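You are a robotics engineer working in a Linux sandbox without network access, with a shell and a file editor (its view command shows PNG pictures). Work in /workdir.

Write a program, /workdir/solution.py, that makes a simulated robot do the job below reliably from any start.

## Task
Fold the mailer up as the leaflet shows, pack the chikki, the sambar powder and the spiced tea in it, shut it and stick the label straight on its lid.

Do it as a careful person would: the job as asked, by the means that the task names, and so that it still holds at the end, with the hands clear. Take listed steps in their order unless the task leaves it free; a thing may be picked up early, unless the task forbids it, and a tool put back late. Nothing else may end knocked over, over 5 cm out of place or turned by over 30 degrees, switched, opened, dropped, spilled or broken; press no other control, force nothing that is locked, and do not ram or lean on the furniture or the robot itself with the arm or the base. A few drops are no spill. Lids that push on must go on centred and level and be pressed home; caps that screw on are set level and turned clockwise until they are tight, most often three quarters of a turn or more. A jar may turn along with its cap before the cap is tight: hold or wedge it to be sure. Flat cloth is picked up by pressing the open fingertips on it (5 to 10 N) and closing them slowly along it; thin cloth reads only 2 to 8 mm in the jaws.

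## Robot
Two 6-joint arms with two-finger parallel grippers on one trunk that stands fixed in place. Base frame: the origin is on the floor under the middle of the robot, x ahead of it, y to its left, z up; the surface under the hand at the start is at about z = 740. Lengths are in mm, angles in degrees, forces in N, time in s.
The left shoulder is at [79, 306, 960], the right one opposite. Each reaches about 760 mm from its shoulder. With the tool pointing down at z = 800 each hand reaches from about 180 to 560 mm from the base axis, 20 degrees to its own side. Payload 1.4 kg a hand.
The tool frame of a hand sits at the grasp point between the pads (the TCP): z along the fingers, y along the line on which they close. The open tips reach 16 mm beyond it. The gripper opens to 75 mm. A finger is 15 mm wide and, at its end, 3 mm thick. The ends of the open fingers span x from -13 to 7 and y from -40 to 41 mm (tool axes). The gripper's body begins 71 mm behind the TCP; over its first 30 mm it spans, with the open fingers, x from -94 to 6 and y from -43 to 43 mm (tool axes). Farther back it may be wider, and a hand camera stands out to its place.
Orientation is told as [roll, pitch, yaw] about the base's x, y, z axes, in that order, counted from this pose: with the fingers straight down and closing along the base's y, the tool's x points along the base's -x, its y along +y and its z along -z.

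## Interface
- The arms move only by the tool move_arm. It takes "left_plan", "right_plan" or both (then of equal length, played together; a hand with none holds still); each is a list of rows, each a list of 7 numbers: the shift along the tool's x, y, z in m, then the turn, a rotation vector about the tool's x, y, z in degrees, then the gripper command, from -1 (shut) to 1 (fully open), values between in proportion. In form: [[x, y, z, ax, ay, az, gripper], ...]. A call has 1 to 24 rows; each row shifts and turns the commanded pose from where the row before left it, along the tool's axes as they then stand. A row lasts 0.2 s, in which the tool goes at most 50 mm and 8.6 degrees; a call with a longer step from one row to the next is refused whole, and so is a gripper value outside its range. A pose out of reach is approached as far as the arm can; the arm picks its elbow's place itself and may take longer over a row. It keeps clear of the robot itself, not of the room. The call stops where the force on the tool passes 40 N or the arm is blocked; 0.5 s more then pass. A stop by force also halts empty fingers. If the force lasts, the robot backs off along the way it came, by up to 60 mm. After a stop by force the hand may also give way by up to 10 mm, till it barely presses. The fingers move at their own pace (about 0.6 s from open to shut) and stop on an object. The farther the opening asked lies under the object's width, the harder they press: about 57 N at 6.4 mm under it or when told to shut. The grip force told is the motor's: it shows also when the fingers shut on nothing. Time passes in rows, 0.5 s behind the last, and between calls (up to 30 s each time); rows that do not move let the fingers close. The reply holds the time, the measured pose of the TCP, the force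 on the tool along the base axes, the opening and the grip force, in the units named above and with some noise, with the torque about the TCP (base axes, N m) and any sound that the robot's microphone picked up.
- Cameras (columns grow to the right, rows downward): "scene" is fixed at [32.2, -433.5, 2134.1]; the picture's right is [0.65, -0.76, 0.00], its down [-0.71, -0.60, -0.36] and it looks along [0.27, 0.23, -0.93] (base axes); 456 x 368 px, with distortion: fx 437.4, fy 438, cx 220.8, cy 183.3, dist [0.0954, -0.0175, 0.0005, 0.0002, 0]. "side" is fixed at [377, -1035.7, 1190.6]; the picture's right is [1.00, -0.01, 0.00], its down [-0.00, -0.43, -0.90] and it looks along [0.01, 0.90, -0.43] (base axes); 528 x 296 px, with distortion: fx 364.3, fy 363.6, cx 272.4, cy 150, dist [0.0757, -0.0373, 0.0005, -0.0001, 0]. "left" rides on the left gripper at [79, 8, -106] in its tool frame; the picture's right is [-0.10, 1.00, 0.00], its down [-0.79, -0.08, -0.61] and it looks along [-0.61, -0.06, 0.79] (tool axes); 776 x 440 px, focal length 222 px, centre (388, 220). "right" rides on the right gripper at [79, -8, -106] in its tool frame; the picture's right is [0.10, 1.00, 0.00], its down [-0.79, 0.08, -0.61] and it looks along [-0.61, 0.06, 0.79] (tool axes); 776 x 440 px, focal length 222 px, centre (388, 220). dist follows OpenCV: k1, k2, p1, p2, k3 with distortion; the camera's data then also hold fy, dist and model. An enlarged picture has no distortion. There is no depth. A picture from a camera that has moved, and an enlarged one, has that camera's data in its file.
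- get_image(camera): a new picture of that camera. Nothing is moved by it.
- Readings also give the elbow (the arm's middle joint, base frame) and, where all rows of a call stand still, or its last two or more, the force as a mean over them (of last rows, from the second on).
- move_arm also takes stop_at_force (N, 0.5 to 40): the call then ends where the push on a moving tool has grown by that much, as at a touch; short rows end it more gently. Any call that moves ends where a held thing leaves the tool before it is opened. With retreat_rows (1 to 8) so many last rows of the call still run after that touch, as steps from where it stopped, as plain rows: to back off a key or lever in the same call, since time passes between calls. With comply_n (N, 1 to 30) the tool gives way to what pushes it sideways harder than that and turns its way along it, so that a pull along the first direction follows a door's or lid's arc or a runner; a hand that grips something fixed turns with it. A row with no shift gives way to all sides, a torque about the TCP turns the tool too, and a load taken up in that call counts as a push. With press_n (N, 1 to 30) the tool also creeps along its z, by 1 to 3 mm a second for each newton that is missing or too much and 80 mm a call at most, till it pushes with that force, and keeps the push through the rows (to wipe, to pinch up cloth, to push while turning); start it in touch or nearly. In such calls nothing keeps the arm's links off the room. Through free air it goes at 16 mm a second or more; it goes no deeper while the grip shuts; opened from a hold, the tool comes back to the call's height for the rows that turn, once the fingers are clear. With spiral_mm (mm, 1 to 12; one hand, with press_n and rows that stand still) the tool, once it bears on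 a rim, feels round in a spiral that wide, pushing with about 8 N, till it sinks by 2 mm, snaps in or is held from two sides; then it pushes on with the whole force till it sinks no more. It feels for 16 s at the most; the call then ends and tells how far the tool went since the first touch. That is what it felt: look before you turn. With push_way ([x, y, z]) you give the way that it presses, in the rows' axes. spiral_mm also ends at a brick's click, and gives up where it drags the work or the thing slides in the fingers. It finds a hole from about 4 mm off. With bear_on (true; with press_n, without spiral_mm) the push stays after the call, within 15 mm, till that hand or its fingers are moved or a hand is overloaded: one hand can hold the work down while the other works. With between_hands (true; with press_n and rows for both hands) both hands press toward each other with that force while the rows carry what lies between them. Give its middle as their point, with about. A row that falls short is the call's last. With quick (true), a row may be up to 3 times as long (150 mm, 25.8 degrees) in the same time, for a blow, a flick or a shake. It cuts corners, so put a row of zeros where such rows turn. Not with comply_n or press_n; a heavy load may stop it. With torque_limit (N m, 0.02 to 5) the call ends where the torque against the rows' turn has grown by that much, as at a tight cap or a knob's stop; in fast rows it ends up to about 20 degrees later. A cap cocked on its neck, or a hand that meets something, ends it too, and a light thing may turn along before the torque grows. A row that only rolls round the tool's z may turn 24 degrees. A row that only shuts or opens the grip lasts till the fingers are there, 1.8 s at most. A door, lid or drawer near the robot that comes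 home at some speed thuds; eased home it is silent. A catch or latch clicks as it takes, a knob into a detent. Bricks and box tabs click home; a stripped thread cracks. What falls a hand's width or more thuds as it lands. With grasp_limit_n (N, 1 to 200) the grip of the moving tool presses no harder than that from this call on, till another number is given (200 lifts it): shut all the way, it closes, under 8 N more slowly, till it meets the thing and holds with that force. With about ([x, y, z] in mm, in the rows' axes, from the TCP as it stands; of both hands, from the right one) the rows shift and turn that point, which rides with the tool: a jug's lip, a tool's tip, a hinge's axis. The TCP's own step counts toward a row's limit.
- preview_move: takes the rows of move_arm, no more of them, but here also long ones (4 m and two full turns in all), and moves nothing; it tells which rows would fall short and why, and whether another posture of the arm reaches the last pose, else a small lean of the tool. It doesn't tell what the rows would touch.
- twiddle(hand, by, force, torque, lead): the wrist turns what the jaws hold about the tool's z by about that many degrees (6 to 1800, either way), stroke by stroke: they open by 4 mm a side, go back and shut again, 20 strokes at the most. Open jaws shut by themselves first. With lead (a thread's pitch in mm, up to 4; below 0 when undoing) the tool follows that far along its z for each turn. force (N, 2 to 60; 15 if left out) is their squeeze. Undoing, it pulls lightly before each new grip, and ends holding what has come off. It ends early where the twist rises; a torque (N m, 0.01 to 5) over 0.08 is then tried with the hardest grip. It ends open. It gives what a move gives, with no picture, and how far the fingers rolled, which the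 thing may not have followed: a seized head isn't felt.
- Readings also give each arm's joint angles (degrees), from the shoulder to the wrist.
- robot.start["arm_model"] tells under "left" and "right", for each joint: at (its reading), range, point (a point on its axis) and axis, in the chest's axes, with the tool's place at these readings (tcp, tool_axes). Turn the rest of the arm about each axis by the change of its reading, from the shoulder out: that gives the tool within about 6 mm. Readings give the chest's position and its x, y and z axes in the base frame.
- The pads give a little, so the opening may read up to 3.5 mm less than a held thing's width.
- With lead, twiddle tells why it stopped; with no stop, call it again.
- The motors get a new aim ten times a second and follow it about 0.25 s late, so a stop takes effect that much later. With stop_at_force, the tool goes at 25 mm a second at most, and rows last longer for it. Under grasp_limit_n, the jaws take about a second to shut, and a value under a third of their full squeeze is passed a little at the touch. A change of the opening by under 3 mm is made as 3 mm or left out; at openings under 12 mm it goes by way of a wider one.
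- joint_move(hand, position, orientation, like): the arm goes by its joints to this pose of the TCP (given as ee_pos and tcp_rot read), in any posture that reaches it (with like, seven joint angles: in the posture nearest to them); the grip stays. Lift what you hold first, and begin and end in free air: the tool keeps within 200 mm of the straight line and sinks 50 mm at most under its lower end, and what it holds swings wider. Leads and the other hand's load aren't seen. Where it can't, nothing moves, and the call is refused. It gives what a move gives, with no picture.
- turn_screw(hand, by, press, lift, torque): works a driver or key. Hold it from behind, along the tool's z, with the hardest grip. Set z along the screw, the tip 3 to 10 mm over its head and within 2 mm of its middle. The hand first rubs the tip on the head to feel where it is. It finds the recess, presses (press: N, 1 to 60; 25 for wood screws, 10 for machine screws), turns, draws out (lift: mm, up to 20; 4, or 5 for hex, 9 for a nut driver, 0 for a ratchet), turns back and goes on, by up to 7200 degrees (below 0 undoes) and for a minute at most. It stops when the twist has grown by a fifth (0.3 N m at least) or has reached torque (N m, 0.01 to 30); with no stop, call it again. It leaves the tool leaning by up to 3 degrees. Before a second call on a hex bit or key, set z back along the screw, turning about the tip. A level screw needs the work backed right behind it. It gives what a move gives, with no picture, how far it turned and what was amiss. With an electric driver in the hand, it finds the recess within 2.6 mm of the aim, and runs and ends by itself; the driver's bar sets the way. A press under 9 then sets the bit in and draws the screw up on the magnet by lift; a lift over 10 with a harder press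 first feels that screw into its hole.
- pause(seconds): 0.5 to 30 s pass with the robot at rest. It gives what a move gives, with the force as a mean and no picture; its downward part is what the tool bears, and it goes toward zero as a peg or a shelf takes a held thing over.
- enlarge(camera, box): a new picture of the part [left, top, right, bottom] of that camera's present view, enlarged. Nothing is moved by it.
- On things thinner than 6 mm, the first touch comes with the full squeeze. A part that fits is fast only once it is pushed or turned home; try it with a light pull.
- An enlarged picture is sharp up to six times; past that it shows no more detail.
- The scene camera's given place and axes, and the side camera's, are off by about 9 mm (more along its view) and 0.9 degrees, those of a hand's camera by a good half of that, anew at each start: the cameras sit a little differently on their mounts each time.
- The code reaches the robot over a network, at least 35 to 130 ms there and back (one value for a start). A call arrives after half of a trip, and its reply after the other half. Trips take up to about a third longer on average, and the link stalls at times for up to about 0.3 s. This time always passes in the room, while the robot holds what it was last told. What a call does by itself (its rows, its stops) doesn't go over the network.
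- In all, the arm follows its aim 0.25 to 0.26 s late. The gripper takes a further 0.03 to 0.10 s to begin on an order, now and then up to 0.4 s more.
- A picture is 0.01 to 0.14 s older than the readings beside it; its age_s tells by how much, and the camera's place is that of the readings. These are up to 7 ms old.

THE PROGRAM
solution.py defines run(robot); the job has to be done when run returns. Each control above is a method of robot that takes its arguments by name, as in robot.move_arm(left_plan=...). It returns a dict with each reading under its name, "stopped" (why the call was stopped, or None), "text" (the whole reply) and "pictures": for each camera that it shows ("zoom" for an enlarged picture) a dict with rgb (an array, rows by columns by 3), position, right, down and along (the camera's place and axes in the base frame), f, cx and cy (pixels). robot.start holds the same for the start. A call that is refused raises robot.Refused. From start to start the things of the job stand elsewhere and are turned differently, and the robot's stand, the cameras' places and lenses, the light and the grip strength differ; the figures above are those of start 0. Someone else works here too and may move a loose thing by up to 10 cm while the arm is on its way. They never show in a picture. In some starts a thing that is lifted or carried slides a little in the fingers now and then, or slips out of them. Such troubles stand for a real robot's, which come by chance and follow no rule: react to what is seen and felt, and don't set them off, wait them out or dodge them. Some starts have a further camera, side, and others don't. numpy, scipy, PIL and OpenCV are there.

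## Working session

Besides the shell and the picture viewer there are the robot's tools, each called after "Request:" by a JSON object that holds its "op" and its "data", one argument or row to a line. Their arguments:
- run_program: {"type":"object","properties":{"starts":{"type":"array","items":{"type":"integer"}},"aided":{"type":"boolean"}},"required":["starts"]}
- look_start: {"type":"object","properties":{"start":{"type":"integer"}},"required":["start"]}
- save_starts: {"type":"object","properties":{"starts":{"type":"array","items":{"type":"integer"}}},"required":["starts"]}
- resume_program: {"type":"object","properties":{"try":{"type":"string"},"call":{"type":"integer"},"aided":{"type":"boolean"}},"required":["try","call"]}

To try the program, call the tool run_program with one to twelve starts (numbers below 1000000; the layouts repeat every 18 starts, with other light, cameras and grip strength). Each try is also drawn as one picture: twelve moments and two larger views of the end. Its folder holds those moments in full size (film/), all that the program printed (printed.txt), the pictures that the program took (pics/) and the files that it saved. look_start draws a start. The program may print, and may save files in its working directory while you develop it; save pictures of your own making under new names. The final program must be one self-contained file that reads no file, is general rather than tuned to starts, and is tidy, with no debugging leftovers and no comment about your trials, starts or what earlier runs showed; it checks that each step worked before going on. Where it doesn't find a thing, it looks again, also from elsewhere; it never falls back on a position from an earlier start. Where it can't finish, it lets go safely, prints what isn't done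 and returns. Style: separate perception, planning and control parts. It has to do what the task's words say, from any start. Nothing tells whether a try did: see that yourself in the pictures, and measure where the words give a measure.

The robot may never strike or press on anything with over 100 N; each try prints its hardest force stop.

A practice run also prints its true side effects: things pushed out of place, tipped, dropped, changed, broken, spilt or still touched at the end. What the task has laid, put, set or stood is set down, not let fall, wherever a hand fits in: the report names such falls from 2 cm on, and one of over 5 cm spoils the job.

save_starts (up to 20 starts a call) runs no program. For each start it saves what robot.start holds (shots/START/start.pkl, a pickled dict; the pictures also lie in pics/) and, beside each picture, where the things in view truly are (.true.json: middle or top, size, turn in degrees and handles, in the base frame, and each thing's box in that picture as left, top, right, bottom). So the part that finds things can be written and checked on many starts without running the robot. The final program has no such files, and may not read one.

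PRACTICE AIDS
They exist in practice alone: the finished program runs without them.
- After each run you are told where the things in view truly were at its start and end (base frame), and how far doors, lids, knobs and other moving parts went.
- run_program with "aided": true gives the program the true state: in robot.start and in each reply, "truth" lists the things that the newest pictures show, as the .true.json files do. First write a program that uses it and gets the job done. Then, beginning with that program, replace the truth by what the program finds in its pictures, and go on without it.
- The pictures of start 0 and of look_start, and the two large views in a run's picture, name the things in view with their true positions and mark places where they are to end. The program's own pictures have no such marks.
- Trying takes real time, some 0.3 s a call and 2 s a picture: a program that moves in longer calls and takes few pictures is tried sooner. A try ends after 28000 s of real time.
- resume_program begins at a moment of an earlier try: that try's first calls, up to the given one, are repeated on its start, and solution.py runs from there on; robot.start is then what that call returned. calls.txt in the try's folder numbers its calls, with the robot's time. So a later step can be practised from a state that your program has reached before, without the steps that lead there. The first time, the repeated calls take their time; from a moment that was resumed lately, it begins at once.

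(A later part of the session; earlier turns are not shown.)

```bash
cd /workdir && sed -n 1,300p dev/ops.py
```

```text
def moved(shift=6,turn=1.5,**k): B.loosen(shift,turn)
def expect(d):
    for k,(v,s) in d.items(): B.expect(k,v,s)
    fix()
class Track:
    def __init__(s,h): s.h,s.off=h,np.zeros(3)
    def __call__(s,*aims,tag=None,gain=0.8,**k):
        h=s.h; why=go(h,*[a.moved(s.off) for a in aims],**k)
        e=apply(inverse(M)@h.tcp,aims[-1].on)-aims[-1].place; s.off=(s.off-gain*e).clip(-30,30); s.e=e
        if tag is not None: P('#%d'%RB.n,tag,h.name[0],'err',e,'rot',turn_of((inverse(M)@h.tcp)[:3,:3]@aims[-1].rotation.T),'off',s.off,'F',h.force@M[:3,:3],'g%.1f'%h.gap,tr())
        return why
def shove(goal,N=3):
    G=inverse(M)@goal; A={};C={}
    for h in m.hands:
        s=-h.sign; e=1 if apply(G,(s*155,0,0))[1]<0 else -1
        C[h]=Aim((s*156,e*64,0),stance(90+90*h.sign,s*5),0,(0,0,16)); A[h]=C[h].moved((s*12,e*12,0))
        swing(h,A[h].moved((0,0,50)))
    both(*[[A[h].moved((0,0,8)),A[h].moved((0,0,0)),A[h].but(push=(0,0,-N))] for h in m.hands],step=10)
    n=int(np.linalg.norm(G[:3,3])/10+abs(turn_of(G[:3,:3])[2])/4)+1
    ways=[]
    for h in m.hands:
        w=[A[h]]+[C[h].into(blend(np.eye(4),G,i/n)) for i in range(n+1)]
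        d=[unit(b.place-a.place) for a,b in zip(w,w[1:])]; d.append(d[-1])
        ways.append([a.but(push=vec(0,0,-N)+0.5*N*e) for a,e in zip(w,d)])
    both(*ways)
    both(*[[w[-1].but(push=(0,0,0)).moved((0,0,3)),w[-1].but(push=(0,0,0)).moved((0,0,70))] for w in ways])
    B.assume([0,1,3],[*goal[:2,3],heading(goal[:,0])],[10,10,3]); fix(); look(L,'shoved')
def clamp(h,name,along,width,inset,flip,press=19,top=40,lim=14,hold=2,lat=6):
    p=PANELS[name]; parent=np.eye(4); span=width-inset
    R0=rot(p.axis*-3)@tool((0,0,-1),-p.out*flip); A0=p.crease+p.axis*along+p.out*inset+EZ*1.5
    def aim(th,g,cmd,force,dz=0,on=1,lat=0):
        a=Aim(A0,rot(p.axis*th)@R0,cmd,(0,flip*g/2,16)); o=vec(0,flip*g/2*on,16)
        return a.but(on=o,place=apply(a.tcp,o),push=-EZ*force-p.out*lat).moved((0,0,dz))
    g=min(span+7,75); tip=lambda s:apply(inverse(M)@h.tcp,(0,s*flip*h.gap/2,16)); gf=lambda:'g%.1f/%.0f'%(h.gap,m.reply[h.name+'_grip_force'])
    swing(h,aim(0,g,g,0,30)); look(h,'clamp',quiet=True); T=Track(h); T(aim(0,g,g,0,10),gain=0.7); T.off[2]=0
    T(aim(0,g,g,0,0),aim(0,g,g,6,0,0),aim(0,g,g,press,0,0.55),step=4,gain=0)
    c=span-14; o=['A%.1f,z%.1f'%((tip(1)-p.crease)@p.out,tip(1)[2])]
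    m.play({h:[aim(0,span,c,press,0,0.6).moved(T.off).into(M)]*6},grasp_limit_n=lim)
    o+=[gf(),'B%.1f,z%.1f'%((tip(-1)-p.crease)@p.out-width,tip(-1)[2])]; sp=h.gap
    why=go(h,aim(0,sp,c,press,0,0.8,lat=lat),*[aim(t,sp,c,press,lat=lat) for t in np.linspace(0,top,int(top/3)+2)[1:]],ok=True); o+=[gf(),tr()]
    wait(hold); r=0.5*(top-10)+9; gg=min(h.gap+10,75)
    go(h,aim(r,sp,c,press,lat=lat/2),aim(r,sp,gg,press*.7),aim(r,sp,gg,6),aim(r,sp,gg,0,8),aim(0,sp,gg,0,60),step=20,turn=6,ok=True,grasp_limit_n=200)
    P(short(name),h.name[0],*o); moved(); r=0.42*(top-7); expect({name:(r*0.7,7)})
    if name=='back': expect({'base':(r*0.7,8)})
    m.resync(h); look(h,'clamped')
def hold(h,x,y,N=17,lean=40,gap=75):
    s=-h.sign; a=Aim((x,y,3),stance(90-90*s,s*lean),gap,(7,0,16))
    swing(h,a.moved((0,0,30))); go(h,a.moved((0,0,10))); go(h,a.moved((0,0,0)),a.but(push=(0,0,-N)),step=4)
def unhold(h,up=40):
    a=here(h).but(push=(0,0,0)); go(h,a.moved((0,0,2)),a.moved((0,0,6)),a.moved(EZ*6-a.rotation[:,2]*up))
def crease_len(name): return {'front':190,'back':190,'lid':174,'flap':165}.get(name) or {'front ear':58,'back ear':58,'wing':106,'outer':120,'top':113,'inner':112}[name[0]]
def moment(th,L): return np.sign(th)*2.2*L*np.radians(min(abs(th),0.343*abs(th)+7))
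def pad_aim(name,along,width,Rt,flip,gaps,ang=None):
    """pad of finger on side -flip pushes the edge, then its tip the face"""
    p=PANELS[name]; parent=placed(p.parent,ang or ANG); Rp=parent[:3,:3].T@Rt; k=2.2*crease_len(name)*np.pi/180
    def at_(th,over,H=0,load=1,out=0,dz=0):
        gap=gaps(th) if callable(gaps) else gaps
        Bn=p.bend(th); d=Bn[:3,:3]@p.out; n=Bn[:3,2]; edge=apply(Bn,p.crease+p.axis*along+p.out*width-EZ*1.5)
        z=Rp[:,2]; z2=unit(z-p.axis*(z@p.axis))
        if z2@n<0: tip=edge+z*over/(z@z2); rad=width
        else: tip=edge-d*over; rad=width-over
        f=n*load*k*(0.343*th+7)/rad-d*H
        return Aim(tip+p.out*out+EZ*dz,Rp,gap,(5,-flip*gap/2,16),f).into(parent)
    return at_
def face(name,spot,way,flip,gap,ang,off=0):
    """fingertips at spot (flat blank), pointing along heading `way` in the panel's plane"""
    Rt=tool((cosd(way),sind(way),0),EZ*flip)
    return Aim((*spot,1.5+off),Rt,gap,(0,0,16)).into(placed(name,ang))
def wing_aim(s,spot):
    nm=('wing',s)
    def a(back,lid,fold,lam,gap=0,load=1,axial=4,out=0,off=0):
        ang={'back':back,'lid':lid,nm:fold}; way=90+s*(90+lam)
        r=face(nm,(s*spot[0]-out*cosd(way),spot[1]-out*sind(way)),way,s,gap,ang,off)
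        Bk=placed('back',ang)[:3,:3]; V=(moment(back,190)-moment(lid,174))/62.7+0.4
        return r.but(push=load*(V*Bk[:,2]-axial*Bk[:,1]))
    return a
def deep_hold(h,x,N=16,lean=22):
    s=-h.sign; Rt=stance(90-90*s,s*lean)
    def a(y,z,g,n=0): return Aim((x+s*z*sind(lean)/cosd(lean),y,3+z),Rt,g,(7,0,16),(0,0,-n))
    swing(h,a(-45,115,75)); go(h,a(-45,40,75),step=30); go(h,a(-50,8,75),a(-52,0,75,3),step=8)
    go(h,a(-57,0,30,3),a(-59,0,0,3),a(-59,0,0,3),a(-59,0,0,3),a(-59,0,0,N),step=15,tag='deep'); moved(); expect({'base':(0,1)}); return a
def deep_off(h):
    x=here(h).but(push=(0,0,0)); go(h,x,x.but(gap=25).moved((0,0,1)),x.but(gap=25).moved((0,0,3)),x.but(gap=25).moved(-x.rotation[:,2]*90),ok=True)
def push_front(top=146):
    hold(L,-20,85,17,40)
    Rt=stance(0,30,10); flip=1 if Rt[1,1]>0 else -1
    a=pad_aim('front',-15,62.3,Rt,flip,lambda t:np.interp(t,(45,100),(75,25))); th=ANG['front']; ov=62*sind(th)
    swing(R,a(th,ov,0,0,14,40)); moved(3,1); look(R,'front'); T=Track(R)
    T(a(th,ov,0,0,12,10)); T(a(th,ov,0,0,12,0),a(th,ov,0,0,12,0).but(push=(0,0,-2)),step=5,gain=0)
    T(a(th,ov,3,0,0,0).but(push=(0,3,-2)),a(th,ov,5,0.3),step=4,tag='edge',gain=0)
    H=lambda t:np.interp(t,(10,30,60,90),(6,4,1,0)); O=lambda t:np.interp(t,(50,90),(ov,18))
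    ts=[th,30,50,70,90,108,124,136,top,top]
    for t0,t1 in zip(ts,ts[1:]):
        T(*[a(t,O(t),H(t)) for t in np.linspace(t0,t1,5)[1:]],tag=t1,gain=0.6)
    expect({'front':(top,5),('front ear',1):(-25,10),('front ear',-1):(-25,10)}); look(R,'over'); wait(5); show(R)
    go(R,*[a(t,18,0,(t-90)/(top-90)).moved(T.off*(t-90)/(top-90)) for t in np.linspace(top,90,5)],a(80,18,0,0),a(80,18,0,0,0,50))
    expect({'front':(87,5),('front ear',1):(-12,8),('front ear',-1):(-12,8)}); unhold(L); look(R,'front done')
def raise_back(h,top=148):
    s=-h.sign; nm=('wing',s); a=wing_aim(s,(105,170)); o=other(h); fold=35
    def ready(lam):
        b,l,w=ANG['back'],ANG['lid'],ANG[nm]; Lid=placed('lid',ANG)
        return b,l,a(b,l,fold,lam,32,0).moved(-Lid[:3,2]*(fold-w)/5.5),Lid[:3,:3]@vec(s*cosd(lam),sind(lam),0)*55
    b,l,x,out=ready(10); swing(h,x.moved(out+EZ*10),keep=True); B.loosen(0,0,[0,1,4,3]+[1]*13); look(h,'wing'); b,l,x,out=ready(10); T=Track(h)
    T(x.moved(out*0.8)); T(x,tag='in'); T(*[a(b,l,fold,10,0,0)]*3,tag='shut',gain=0); st=dict(bias=0,now=(b,l,fold))
    def to(p,lam,load=1,gain=0.7,n=5):
        T(*[a(*q,lam,0,load) for q in np.linspace(st['now'],p,n)[1:]],gain=0); st['now']=p
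        x=a(*p,lam); got=inverse(M)@h.tcp; dphi=turn_of(got[:3,:3]@x.rotation.T)[0]; Bk=placed('back',{'back':p[0]}); Ld=placed('lid',{'back':p[0],'lid':p[1]})
        felt=p[0]+np.degrees((T.e-Ld[:3,2]*np.radians(dphi)*48)@Bk[:3,2]/62.7); phi=p[0]+p[1]+dphi
        expect({'back':(felt+st['bias'],8),'lid':(phi-felt-st['bias'],10),nm:(p[2],5),'base':(1,3),'front':(ANG['front'],3)}); moved(1.5,0.7)
        i,j=B.index('back'),B.index('lid'); B.observe(lambda:vec(B.values[i]+B.values[j]),vec(phi),3.0,[i,j])
        if look(o,str(np.round(p)),quiet=True)>0.45: st['bias']=ANG['back']-felt
        miss=p[0]-ANG['back']; T.off=T.off+gain*Bk[:3,2]*np.radians(miss)*62.7
        P('#%d'%RB.n,np.round(p),'felt %.0f phi %.0f seen %.0f %.0f'%(felt,phi,ANG['back'],ANG['lid']),'e',T.e,'off',T.off,'F',h.force@M[:3,:3],tr()); return miss
    for p in ((50,-8),(80,-15),(100,-20),(112,-25)): to((*p,fold),10)
    wait(2); T.off*=0.3; to((66,-13,fold),10,0.2,0); T.off*=0
    b,l=ANG['back']-2,ANG['lid']; T(*[a(b,l,fold,10,14,0)]*2,*[a(b,l,fold,t,14,0) for t in (15,20,26,32,32)],gain=0,tag='regrip'); T(*[a(b,l,fold,32,0,0)]*3,gain=0,tag='shut'); st['now']=(b,l,fold)
    for p in ((100,-32),(122,-44),(138,-51),(top,-55)): miss=to((*p,30),32)
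    for i in range(3):
        if abs(miss)<2: break
        miss=to((top,-55,30),32,n=4)
    zoom('side',(0,30,60),90); wait(5); off=T.off; end=(88,-29,5)
    go(h,*[a(*p[:3],32,0,p[3]).moved(off*p[3]) for p in np.linspace((top,-55,30,1),(*end,0),8)[1:]],tag='return')
    go(h,a(*end,32,30,0),a(*end,32,30,0),a(*end,32,30,0,out=50),tag='off',ok=True)
    moved(3,1); expect({'back':(end[0],6),'lid':(end[1],8),nm:(10,8)}); look(h,'passed')
def touching(a,n):
    """the same aim, with the closed fingertips' foremost point along n at the place"""
    d=n@a.rotation; b=hand_balls(a.gap)[:8]; w=np.exp(b@d/1.5); c=w@b/w.sum()
    return a.but(on=c+d*((b@d).max()+1.8-c@d))
def poke(name,spot,ang,force=0,off=0,side=1):
    """fingertips on a panel's outer (side 1) or inner face, pushing along its normal"""
    Fr=placed(name,{**ANG,**ang}); n=Fr[:3,2]*side
    return Aim(apply(Fr,(*spot,1.5-1.5*side))-n*off,FINGERS_DOWN,0,(0,0,14),n*force),n
def plan_pokes(h,pokes,tag='',rots=STANCES):
    """pokes: (name, spot, angles, force, off)"""
    made=[poke(*p) for p in pokes]
    aims=plan(h,[(a.moved(-n*4),rots,p[2],[p[0]],12) for (a,n),p in zip(made,pokes)],tag=tag)
    return [touching(a.but(rotation=b.rotation),n) for (a,n),b in zip(made,aims)]
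def ear_grip(name,psi,flip,ang,gap=0,r=39,z=34,out=0):
    p=PANELS[name]; s,e=p.out[0],np.sign(p.crease[1]); d=vec(-s*sind(psi),-e*cosd(psi),0)
    return Aim(vec(p.crease[0]+s*r,e*(59+z),1.5)-d*out,tool(d,EZ*flip),gap,(0,0,16)).into(placed(name,{**ANG,**ang}))
def best_of(h,options,tag='',arm=True):
    """options: {key: [(aim, angles, touched, working)]}"""
    keys=list(options); least=np.full(len(keys),9.0)
    for i,(a,an,t,w) in enumerate(options[keys[0]]):
        T=np.array([options[k][i][0].into(M).tcp for k in keys]); q,mar=h.errors.reading_for(T)
        e=np.min([mar/14,*room(h,{**ANG,**an},t,arm).eases(arm_balls(h.errors,q,a.gap),w).values()],0); least=np.minimum(least,e)
    k=keys[least.argmax()]; P('best',tag,h.name[0],k,'%.2f'%least.max(),*[score(h,a,{**ANG,**an},t,w,arm) for a,an,t,w in options[k]]); return k
def ear(h,name,top=146):
    w=PANELS[name].parent; w0=min(ANG[w],84); th=ANG[name]; tilt=8*(w=='back'); ts=np.linspace(th+12,top,7); rest=0.657*(top-10.6)
    def opts(psi,flip):
        first={name:th+12,w:ANG[w]+tilt*0}
        return [(ear_grip(name,psi,flip,first,20,out=o),{},[name],100) for o in (35,0)]+[(ear_grip(name,psi,flip,{name:t,w:w0},3),{name:t,w:w0},[name],100) for t in ts[1:]]
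    psi,flip=best_of(h,{(psi,flip):opts(psi,flip) for psi in range(-10,61,5) for flip in SIDES},short(name),False)
    s=-h.sign; steady(other(h),[(-s*140,y) for y in (-40,0,40)],[x[0] for x in opts(psi,flip)[::2]+opts(psi,flip)[-1:]])
    def start(out,gap=20):
        a=ear_grip(name,psi,flip,{name:ANG[name]+12},gap,out=out); b=ear_grip(name,psi,flip,{},gap,out=out); return a.moved(ear_grip(name,psi,flip,{}).place-ear_grip(name,psi,flip,{name:ANG[name]+12}).place)
    swing(h,start(50),keep=True); look(h,'ear',quiet=True); T=Track(h); T(start(35)); T(start(0),tag='at',step=20,gain=0.5)
    g=lambda t,gap=0,out=0:ear_grip(name,psi,flip,{name:t,w:w0},gap,out=out)
    T(*[start(0,0)]*3,gain=0,tag='shut')
    for a,b in ((ts[0],ts[2]),(ts[2],ts[4]),(ts[4],ts[6])): T(*[g(t) for t in np.linspace(a,b,9)[1:]],gain=0,tag=round(b),turn=7); P('   tq',m.reply[h.name+'_ft_torque'])
    lag=-turn_of((inverse(M)@h.tcp)[:3,:3]@g(top).rotation.T)@placed(w,{w:w0})[:3,:3]@PANELS[name].axis
    T(*[g(top+lag)]*6,gain=0,tag='lag %.1f'%lag); wait(4); show(h); P('   tq',m.reply[h.name+'_ft_torque'])
    T(*[g(t) for t in np.linspace(top,rest,9)[1:]],gain=0,turn=7,tag='back'); P('   tq',m.reply[h.name+'_ft_torque'])
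    go(h,g(rest,20),g(rest,20),g(rest,20),g(rest,20,50),ok=True); expect({name:(rest,8)}); moved(2,1); look(h,'ear done')
def steady(h,spots,sweep,N=17,angles=({},),z=3,touched=['table','base',('outer',1),('outer',-1)]):
    """press the blank down with hand h, clear of the other hand's aims"""
    o=other(h); swept=np.array([balls(o,a) for a in sweep])
    if h.aim.push.any():
        if arm_gap(h.balls(),swept)>18 and min(abs(here(h).place[0]-x) for x,y in spots)<20: return
        unhold(h)
    best=None; rots=M[:3,:3]@STANCES[STANCES[:,2,2]<-0.6]
    for x,y in spots:
        a=Aim((x,y,z+4),FINGERS_DOWN,0,(0,0,14)).into(M); e=9
        for i,an in enumerate(angles):
            q,ee=rate_stances(h.errors,a,rots,Room(M,{**ANG,**an},BLOCKS,swept if i==0 else None,touched),12); e=np.minimum(e,ee)
        v=np.minimum(e,1.5)-0.5*(1+rots[:,2,2])-0.1*(q[:,5]/100)**2
        if best is None or v.max()>best[0]: best=v.max(),(x,y),M[:3,:3].T@rots[v.argmax()]
    a=touching(Aim((*best[1],z),best[2],0),-EZ); P('steady',h.name[0],'%.2f'%best[0],best[1],desc(a.rotation))
    swing(h,a.moved(-a.rotation[:,2]*35))
    if z>10: look(h,'steady',quiet=True)
    T=Track(h); T(a.moved((0,0,8))); T(a,a.but(push=(0,0,-N)),step=4,gain=0,tag='steady' if z>10 else None)
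def strip(s,outer,rel,first=0): return {('outer',s):outer,('top',s):(rel-first)/2,('inner',s):(rel+first)/2}
def side_tool(s,lean,pitch,yaw=0): return rot(EZ*yaw)@rot(EY*s*lean)@rot(EX*pitch)@stance(-90)
def raise_side(h,s,hold=True):
    nm=('inner',s); names=[nm,('outer',s),('top',s),'table']; y=-s   # finger on tool side y*flip is the outer one
    def grip(ang,pitch,gap=0,out=0,y0=0):
        al=sum(ang.values()); Rt=side_tool(s,90-al,pitch)
        return Aim(apply(placed(nm,ang),(s*(217+out),y0,1.5)),Rt,gap,(0,0,16))
    def scoop(pitch,x,z=1,gap=30,lean=52):
        Rt=side_tool(s,lean,pitch); k=np.sign(Rt[0,1]*s); return Aim((s*x,0,z),Rt,gap,(0,k*(gap/2+3),16))
    way=[strip(s,12,28,14),strip(s,30,24,14),strip(s,60,20,14),strip(s,90,18,14)]
    def opts(pitch): return [(scoop(pitch,245,4),{},names,30),(scoop(pitch,220,4),{},names,30)]+[(grip(a,pitch,3),a,names,30) for a in way]
    pitch=best_of(h,{p:opts(p) for p in range(-20,25,5)},'raise',False)
    if hold: steady(other(h),[(-s*x,yy) for x in (10,40) for yy in (-15,15)],[o[0] for o in opts(pitch)[2:]]+[roll_aim(s,a,l,10) for a,l in ((150,25),(270,0))],angles=[{},strip(s,90,90)])
    swing(h,scoop(pitch,255,40),keep=True); look(h,'scoop'); T=Track(h); T(scoop(pitch,245,10)); T(scoop(pitch,242,2),gain=0.6)
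    T(scoop(pitch,228,1),scoop(pitch,218,2).but(push=(-s*1,0,0)),step=6,gain=0)
    a=grip(way[0],pitch); T(*[scoop(pitch,218,2).toward(a,t) for t in (.25,.5,.75,1,1,1)],gain=0,tag='shut')
    for a,b in zip(way,way[1:]):
        T(*[grip({k:a[k]+(b[k]-a[k])*t for k in a},pitch) for t in (.25,.5,.75,1)],gain=0.5,step=20)
    wait(3); show(h); end=strip(s,52,16,14)
    T(*[grip({k:b[k]+(end[k]-b[k])*t for k in a},pitch) for t in (.25,.5,.75,1)],gain=0,step=20)
    go(h,*[grip(end,pitch,25)]*3,grip(end,pitch,25,45),ok=True); expect({k:(v,7) for k,v in end.items()}); moved(2,1); look(h,'raised')
def roll_aim(s,alpha,lean,pitch,outer=90,d=42,gap=None,y0=-8,off=0):
    """the inner finger's tip on the inner wall at absolute angle alpha, the outer finger at the outer wall"""
    ang=strip(s,outer,alpha-outer); Fr=placed(('inner',s),ang); tip=apply(Fr,(s*(168.1+d),y0,-off)); Rt=side_tool(s,lean,pitch); k=-np.sign(Rt[0,1]*s)
    if gap is None:
        top=apply(placed(('outer',s),ang),(s*161.2,y0,0)); across=-k*Rt[:,1]
        gap=np.clip(max((top-tip)@across,(s*99.7-tip[0])/across[0])+np.interp(alpha,(170,200),(10,0)),0,70)
    back=np.interp(alpha,(150,210),(3.5,0))
    return Aim(tip,Rt,gap,(0,k*(gap/2+back),16))
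def roll_side(h,s):
    nm=('inner',s); names=[nm,('outer',s),('top',s)]; o0=ANG['outer',s]; a0=sum(ANG[k] for k in names)
    path=[(a0,38,o0,60),(110,35,70,60),(135,32,80,60),(160,27,87,60),(180,22,87,None),(200,14,87,None),(220,6,88,None),(240,0,89,None),(255,0,90,None),(270,0,90,None)]
    def opts(pitch): return [(roll_aim(s,a,l,pitch,o,gap=g),strip(s,o,a-o),names+[('front ear',s),('back ear',s)]*(a>170),80) for a,l,o,g in path]
    pitch=best_of(h,{p:opts(p) for p in range(-10,25,5)},'roll')
    first=lambda off:roll_aim(s,sum(ANG[k] for k in names),38,pitch,ANG['outer',s],gap=60,off=off,d=46)
    swing(h,first(25),keep=True); look(h,'roll'); T=Track(h); T(first(12))
    for a,l,o,g in path[1:]:
        x=roll_aim(s,a,l,pitch,o,gap=g,d=46); ang=strip(s,o,a-o); n=placed(nm,ang)[:3,2]; f=n*moment((a-o)/2,112)/46
        x=x.but(push=f*(np.interp(a,(180,220),(1,0)),1,1)-EX*s*np.interp(a,(135,180,220),(0,1.5,0))-EZ*np.interp(a,(180,240),(0,3)))
        T(x,gain=0.5 if a<200 else vec(0,0,0.5),tag=a if a>170 else None,step=10,ok=True); sound()
        if a in(240,): zoom('side',(s*60,0,40),50)
    T(*[x.but(gap=0,place=apply(x.tcp,(0,0,16)),on=(0,0,16))]*4,gain=0,tag='pinch',ok=True); sound(); zoom('side',(s*60,0,40),50); wait(2)
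    x=here(h).but(push=(0,0,0)); go(h,*[x.but(gap=30)]*4,tag='open',ok=True); go(h,x.but(gap=30).moved(-x.rotation[:,2]*75),tag='up'); expect({k:(90,4) for k in names}); moved(2,1); look(h,'rolled')
def sound():
    for l in m.reply['text'].split('\n'):
        if 'click' in l or 'sound' in l.lower() or 'hear' in l: P('   SOUND',l[:200])
def ear_hold(h,name,sweep,N=14):
    w=PANELS[name].parent; o=other(h); swept=np.array([balls(o,a) for a in sweep]); w0=ANG[w]; th=min(ANG[name],86)
    if h.aim.push.any(): unhold(h); m.resync(h)
    g=lambda psi,flip,wa,gap,out=0:ear_grip(name,psi,flip,{w:wa,name:th},gap,r=37,z=36,out=out)
    best=None
    for psi in range(-30,50,5):
        for flip in SIDES:
            e=[]
            for wa,gap,out in ((w0,22,30),(w0,22,0),(90,3,0)):
                a=g(psi,flip,wa,gap,out); d=Room(M,{**ANG,w:wa},BLOCKS,swept if wa==90 else None,[name]).eases(balls(h,a),100); d['reach']=h.margin(a.into(M))/14; e.append(min((v,str(k)) for k,v in d.items()))
            v=min(min(e)[0],1.3)-abs(psi)/200
            if best is None or v>best[0]: best=v,psi,flip,e
    _,psi,flip,e=best; P('ear hold',psi,flip,[('%.2f'%v,k) for v,k in e])
    swing(h,g(psi,flip,w0,22,50)); look(h,'ear hold'); w0=ANG[w]; th=ANG[name]; T=Track(h); T(g(psi,flip,w0,22,30)); T(g(psi,flip,w0,22,0),gain=0.5,tag='at'); T(*[g(psi,flip,w0,0)]*4,gain=0,tag='shut')
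    T(*[g(psi,flip,wa,0).but(push=(0,0,-n)) for wa,n in zip(np.linspace(w0,91,6),np.linspace(3,N,6))],gain=0,tag='upright'); expect({w:(90,2)})
def wall_aim(s,gap,dz=0,N=0,pitch=15,y=-12,lean=0): 
    Rt=side_tool(s,lean,pitch); return Aim(vec(s*94.8,y,40)-Rt[:,2]*dz,Rt,gap,(0,0,16),(0,0,-N))
def wall_hold(h,s,N=12,**k):
    swing(h,wall_aim(s,32,50,**k),keep=True); T=Track(h); T(wall_aim(s,32,32,**k)); T(wall_aim(s,32,0,**k),gain=0.5); T(*[wall_aim(s,0,**k)]*4,wall_aim(s,0,0,N,**k),gain=0,tag='wall held')
def let_go(h,gap=25,back=60):
    x=here(h).but(push=(0,0,0)); go(h,x,*[x.but(gap=gap)]*3,x.but(gap=gap).moved(-x.rotation[:,2]*back),ok=True)
def eases_of(h,aims,rm,working):
    q,mar=h.errors.reading_for(np.array([a.into(M).tcp for a in aims]))
    return np.min([mar/14,*rm.eases(arm_balls(h.errors,q,aims[0].gap),working).values()],0)
def pinch_hold(h,sweep,angles,N=12):
    o=other(h); swept=np.array([balls(o,a) for a in sweep]); s=-h.sign; C=[]
    walls=['front',('outer',s),('top',s),('inner',s),('front ear',s),('back ear',s)]
    if EXTRA.get('held')==h.name and arm_gap(h.balls(),swept)>15 and min(room(h,{**ANG,**an},walls+['base','table'],False).gap(h.balls()) for an in angles)>6: return
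    if EXTRA.get('held'): let_go(L if EXTRA['held']=='left' else R); EXTRA['held']=None
    for flip in SIDES:
        for t in range(-45,46,15):
            C+=[face('front',(s*x,-100),90+t,flip,0,ANG) for x in (30,55,70)]+[face(('outer',s),(s*139,y),90+s*90+t,flip,0,ANG,3.4) for y in (-35,-15,10)]
    e=np.min([eases_of(h,[a.but(gap=12) for a in C],Room(M,{**ANG,**an},BLOCKS,swept if i==0 else None,walls),40) for i,an in enumerate(angles)],0)
    e=np.minimum(e,eases_of(h,[a.but(gap=30).moved(-a.rotation[:,2]*30) for a in C],room(h,None,walls,False),40))
    v=np.minimum(e,1.4)-0.5*(1+np.array([a.rotation[2,2] for a in C])); a=C[v.argmax()]; P('pinch hold',h.name[0],'%.2f'%e[v.argmax()],a.place,desc(a.rotation))
    g=lambda gap,out=0:a.but(gap=gap).moved(-a.rotation[:,2]*out)
    swing(h,g(30,50)); T=Track(h); T(g(30,32)); T(g(30),gain=0.5); T(*[g(0)]*4,g(0).but(push=(0,0,-N)),gain=0); EXTRA['held']=h.name
def bend(h,name,spots,ways,top,hold,lids=(-25,-10,5),leave=None):
    th=ANG[name]; l00=ANG['lid']; rest=max(0.635*(top-10.6),th); ts=np.linspace(0,1,7)
    def g(k,l,t,gap=0,out=0):
        spot,way,flip=k[:3]; return face(name,vec(*spot)-out*vec(cosd(way),sind(way)),way,flip,gap,{**ANG,'lid':l,name:t})
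    last=lambda k:leave-14 if leave else np.clip(l00,k[4]-10,k[4]+10)
    def path(k): return [(l00,th)]+[(np.interp(t,(0,.35,1),(l00,k[3],k[4])),th+(top-th)*t) for t in ts[1:]]
    def opts(k): return [(g(k,l00,th,34,42),{},[name],100)]+[(g(k,l,t,3),{'lid':l,name:t},[name],100) for l,t in path(k)]+[(g(k,last(k),rest,34,38),{'lid':last(k),name:rest},[name],100)]
    O={(sp,w,f,a,b):None for sp in spots for w in ways for f in SIDES for a in lids for b in lids}
    keys=list(O); oo=[opts(k) for k in keys]; least=np.full(len(keys),1.3)
    for i in range(len(oo[0])):
        groups={}
        for j,o in enumerate(oo): groups.setdefault(tuple(o[i][1].values()),[]).append(j)
        for js in groups.values(): least[js]=np.minimum(least[js],eases_of(h,[oo[j][i][0] for j in js],room(h,{**ANG,**oo[js[0]][i][1]},[name],False),100))
    j=(least-np.array([abs(k[3]-l00)+abs(k[4]-k[3]) for k in keys])/200).argmax(); k=keys[j]; P('bend',short(name),h.name[0],k,*[score(h,a,{**ANG,**an},t,w,False) for a,an,t,w in oo[j]])
    if least[j]<0.1: raise Halt('no grip')
    top_hold(other(h),[o[0] for o in oo[j][::2]+oo[j][-2:]],[o[1] for o in oo[j][1::3]])
    swing(h,g(k,l00,th,34,42),keep=True); look(h,'bend',quiet=True); th,l00=ANG[name],ANG['lid']; T=Track(h); T(g(k,l00,th,34,35)); T(g(k,l00,th,34),step=20,gain=0.5); T(*[g(k,l00,th)]*3,gain=0)
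    if h.gap<1: raise Halt('missed')
    p=path(k)
    for i in (0,2,4): T(*[g(k,*x) for a,b in zip(p[i:i+2],p[i+1:i+3]) for x in np.linspace(a,b,5)[1:]],gain=0.3,turn=7)
    wait(hold); show(h)
    le=leave or last(k); T(*[g(k,*x) for x in np.linspace((k[4],top),(le,rest),9)[1:]],gain=0,turn=7)
    if leave: wait(3); le-=14; T(g(k,le,rest),gain=0)
    go(h,*[g(k,le,rest,34)]*3,g(k,le,rest,34,40),ok=True); expect({name:(rest,8),'lid':(le,5)}); moved(2,1); look(h,'bent')
def seat(h,s):
    a=touching(Aim((s*94.8,-15,66),side_tool(s,0,10),0),-EZ); swing(h,a.moved((0,0,40))); look(h,'seat'); T=Track(h); T(a.moved((0,0,10))); T(a,a.but(push=(0,0,-12)),step=4,gain=0,tag='seated'); sound(); unhold(h); show(h)

def walls(s): return ['front',('outer',s),('top',s),('inner',s),('front ear',s),('back ear',s)]
def top_hold(h,sweep,angles,N=14):
    s=-h.sign; steady(h,[(s*94.8,y) for y in (-40,-15)],sweep,N,angles,66,walls(s))
def tracks(Ts,ways,gain=0.5,tag=None,**k):
    why=both(*[[a.moved(T.off) for a in w] for T,w in zip(Ts,ways)],**k)
    for T,w in zip(Ts,ways): T.e=apply(inverse(M)@T.h.tcp,w[-1].on)-w[-1].place; T.off=(T.off-gain*T.e).clip(-30,30)
    if tag is not None: P('#%d'%RB.n,tag,*[x for T in Ts for x in (T.h.name[0],'e',T.e,'F',T.h.force@M[:3,:3])],tr())
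    if why: raise Halt(why)
def wings_in(end=53):
```

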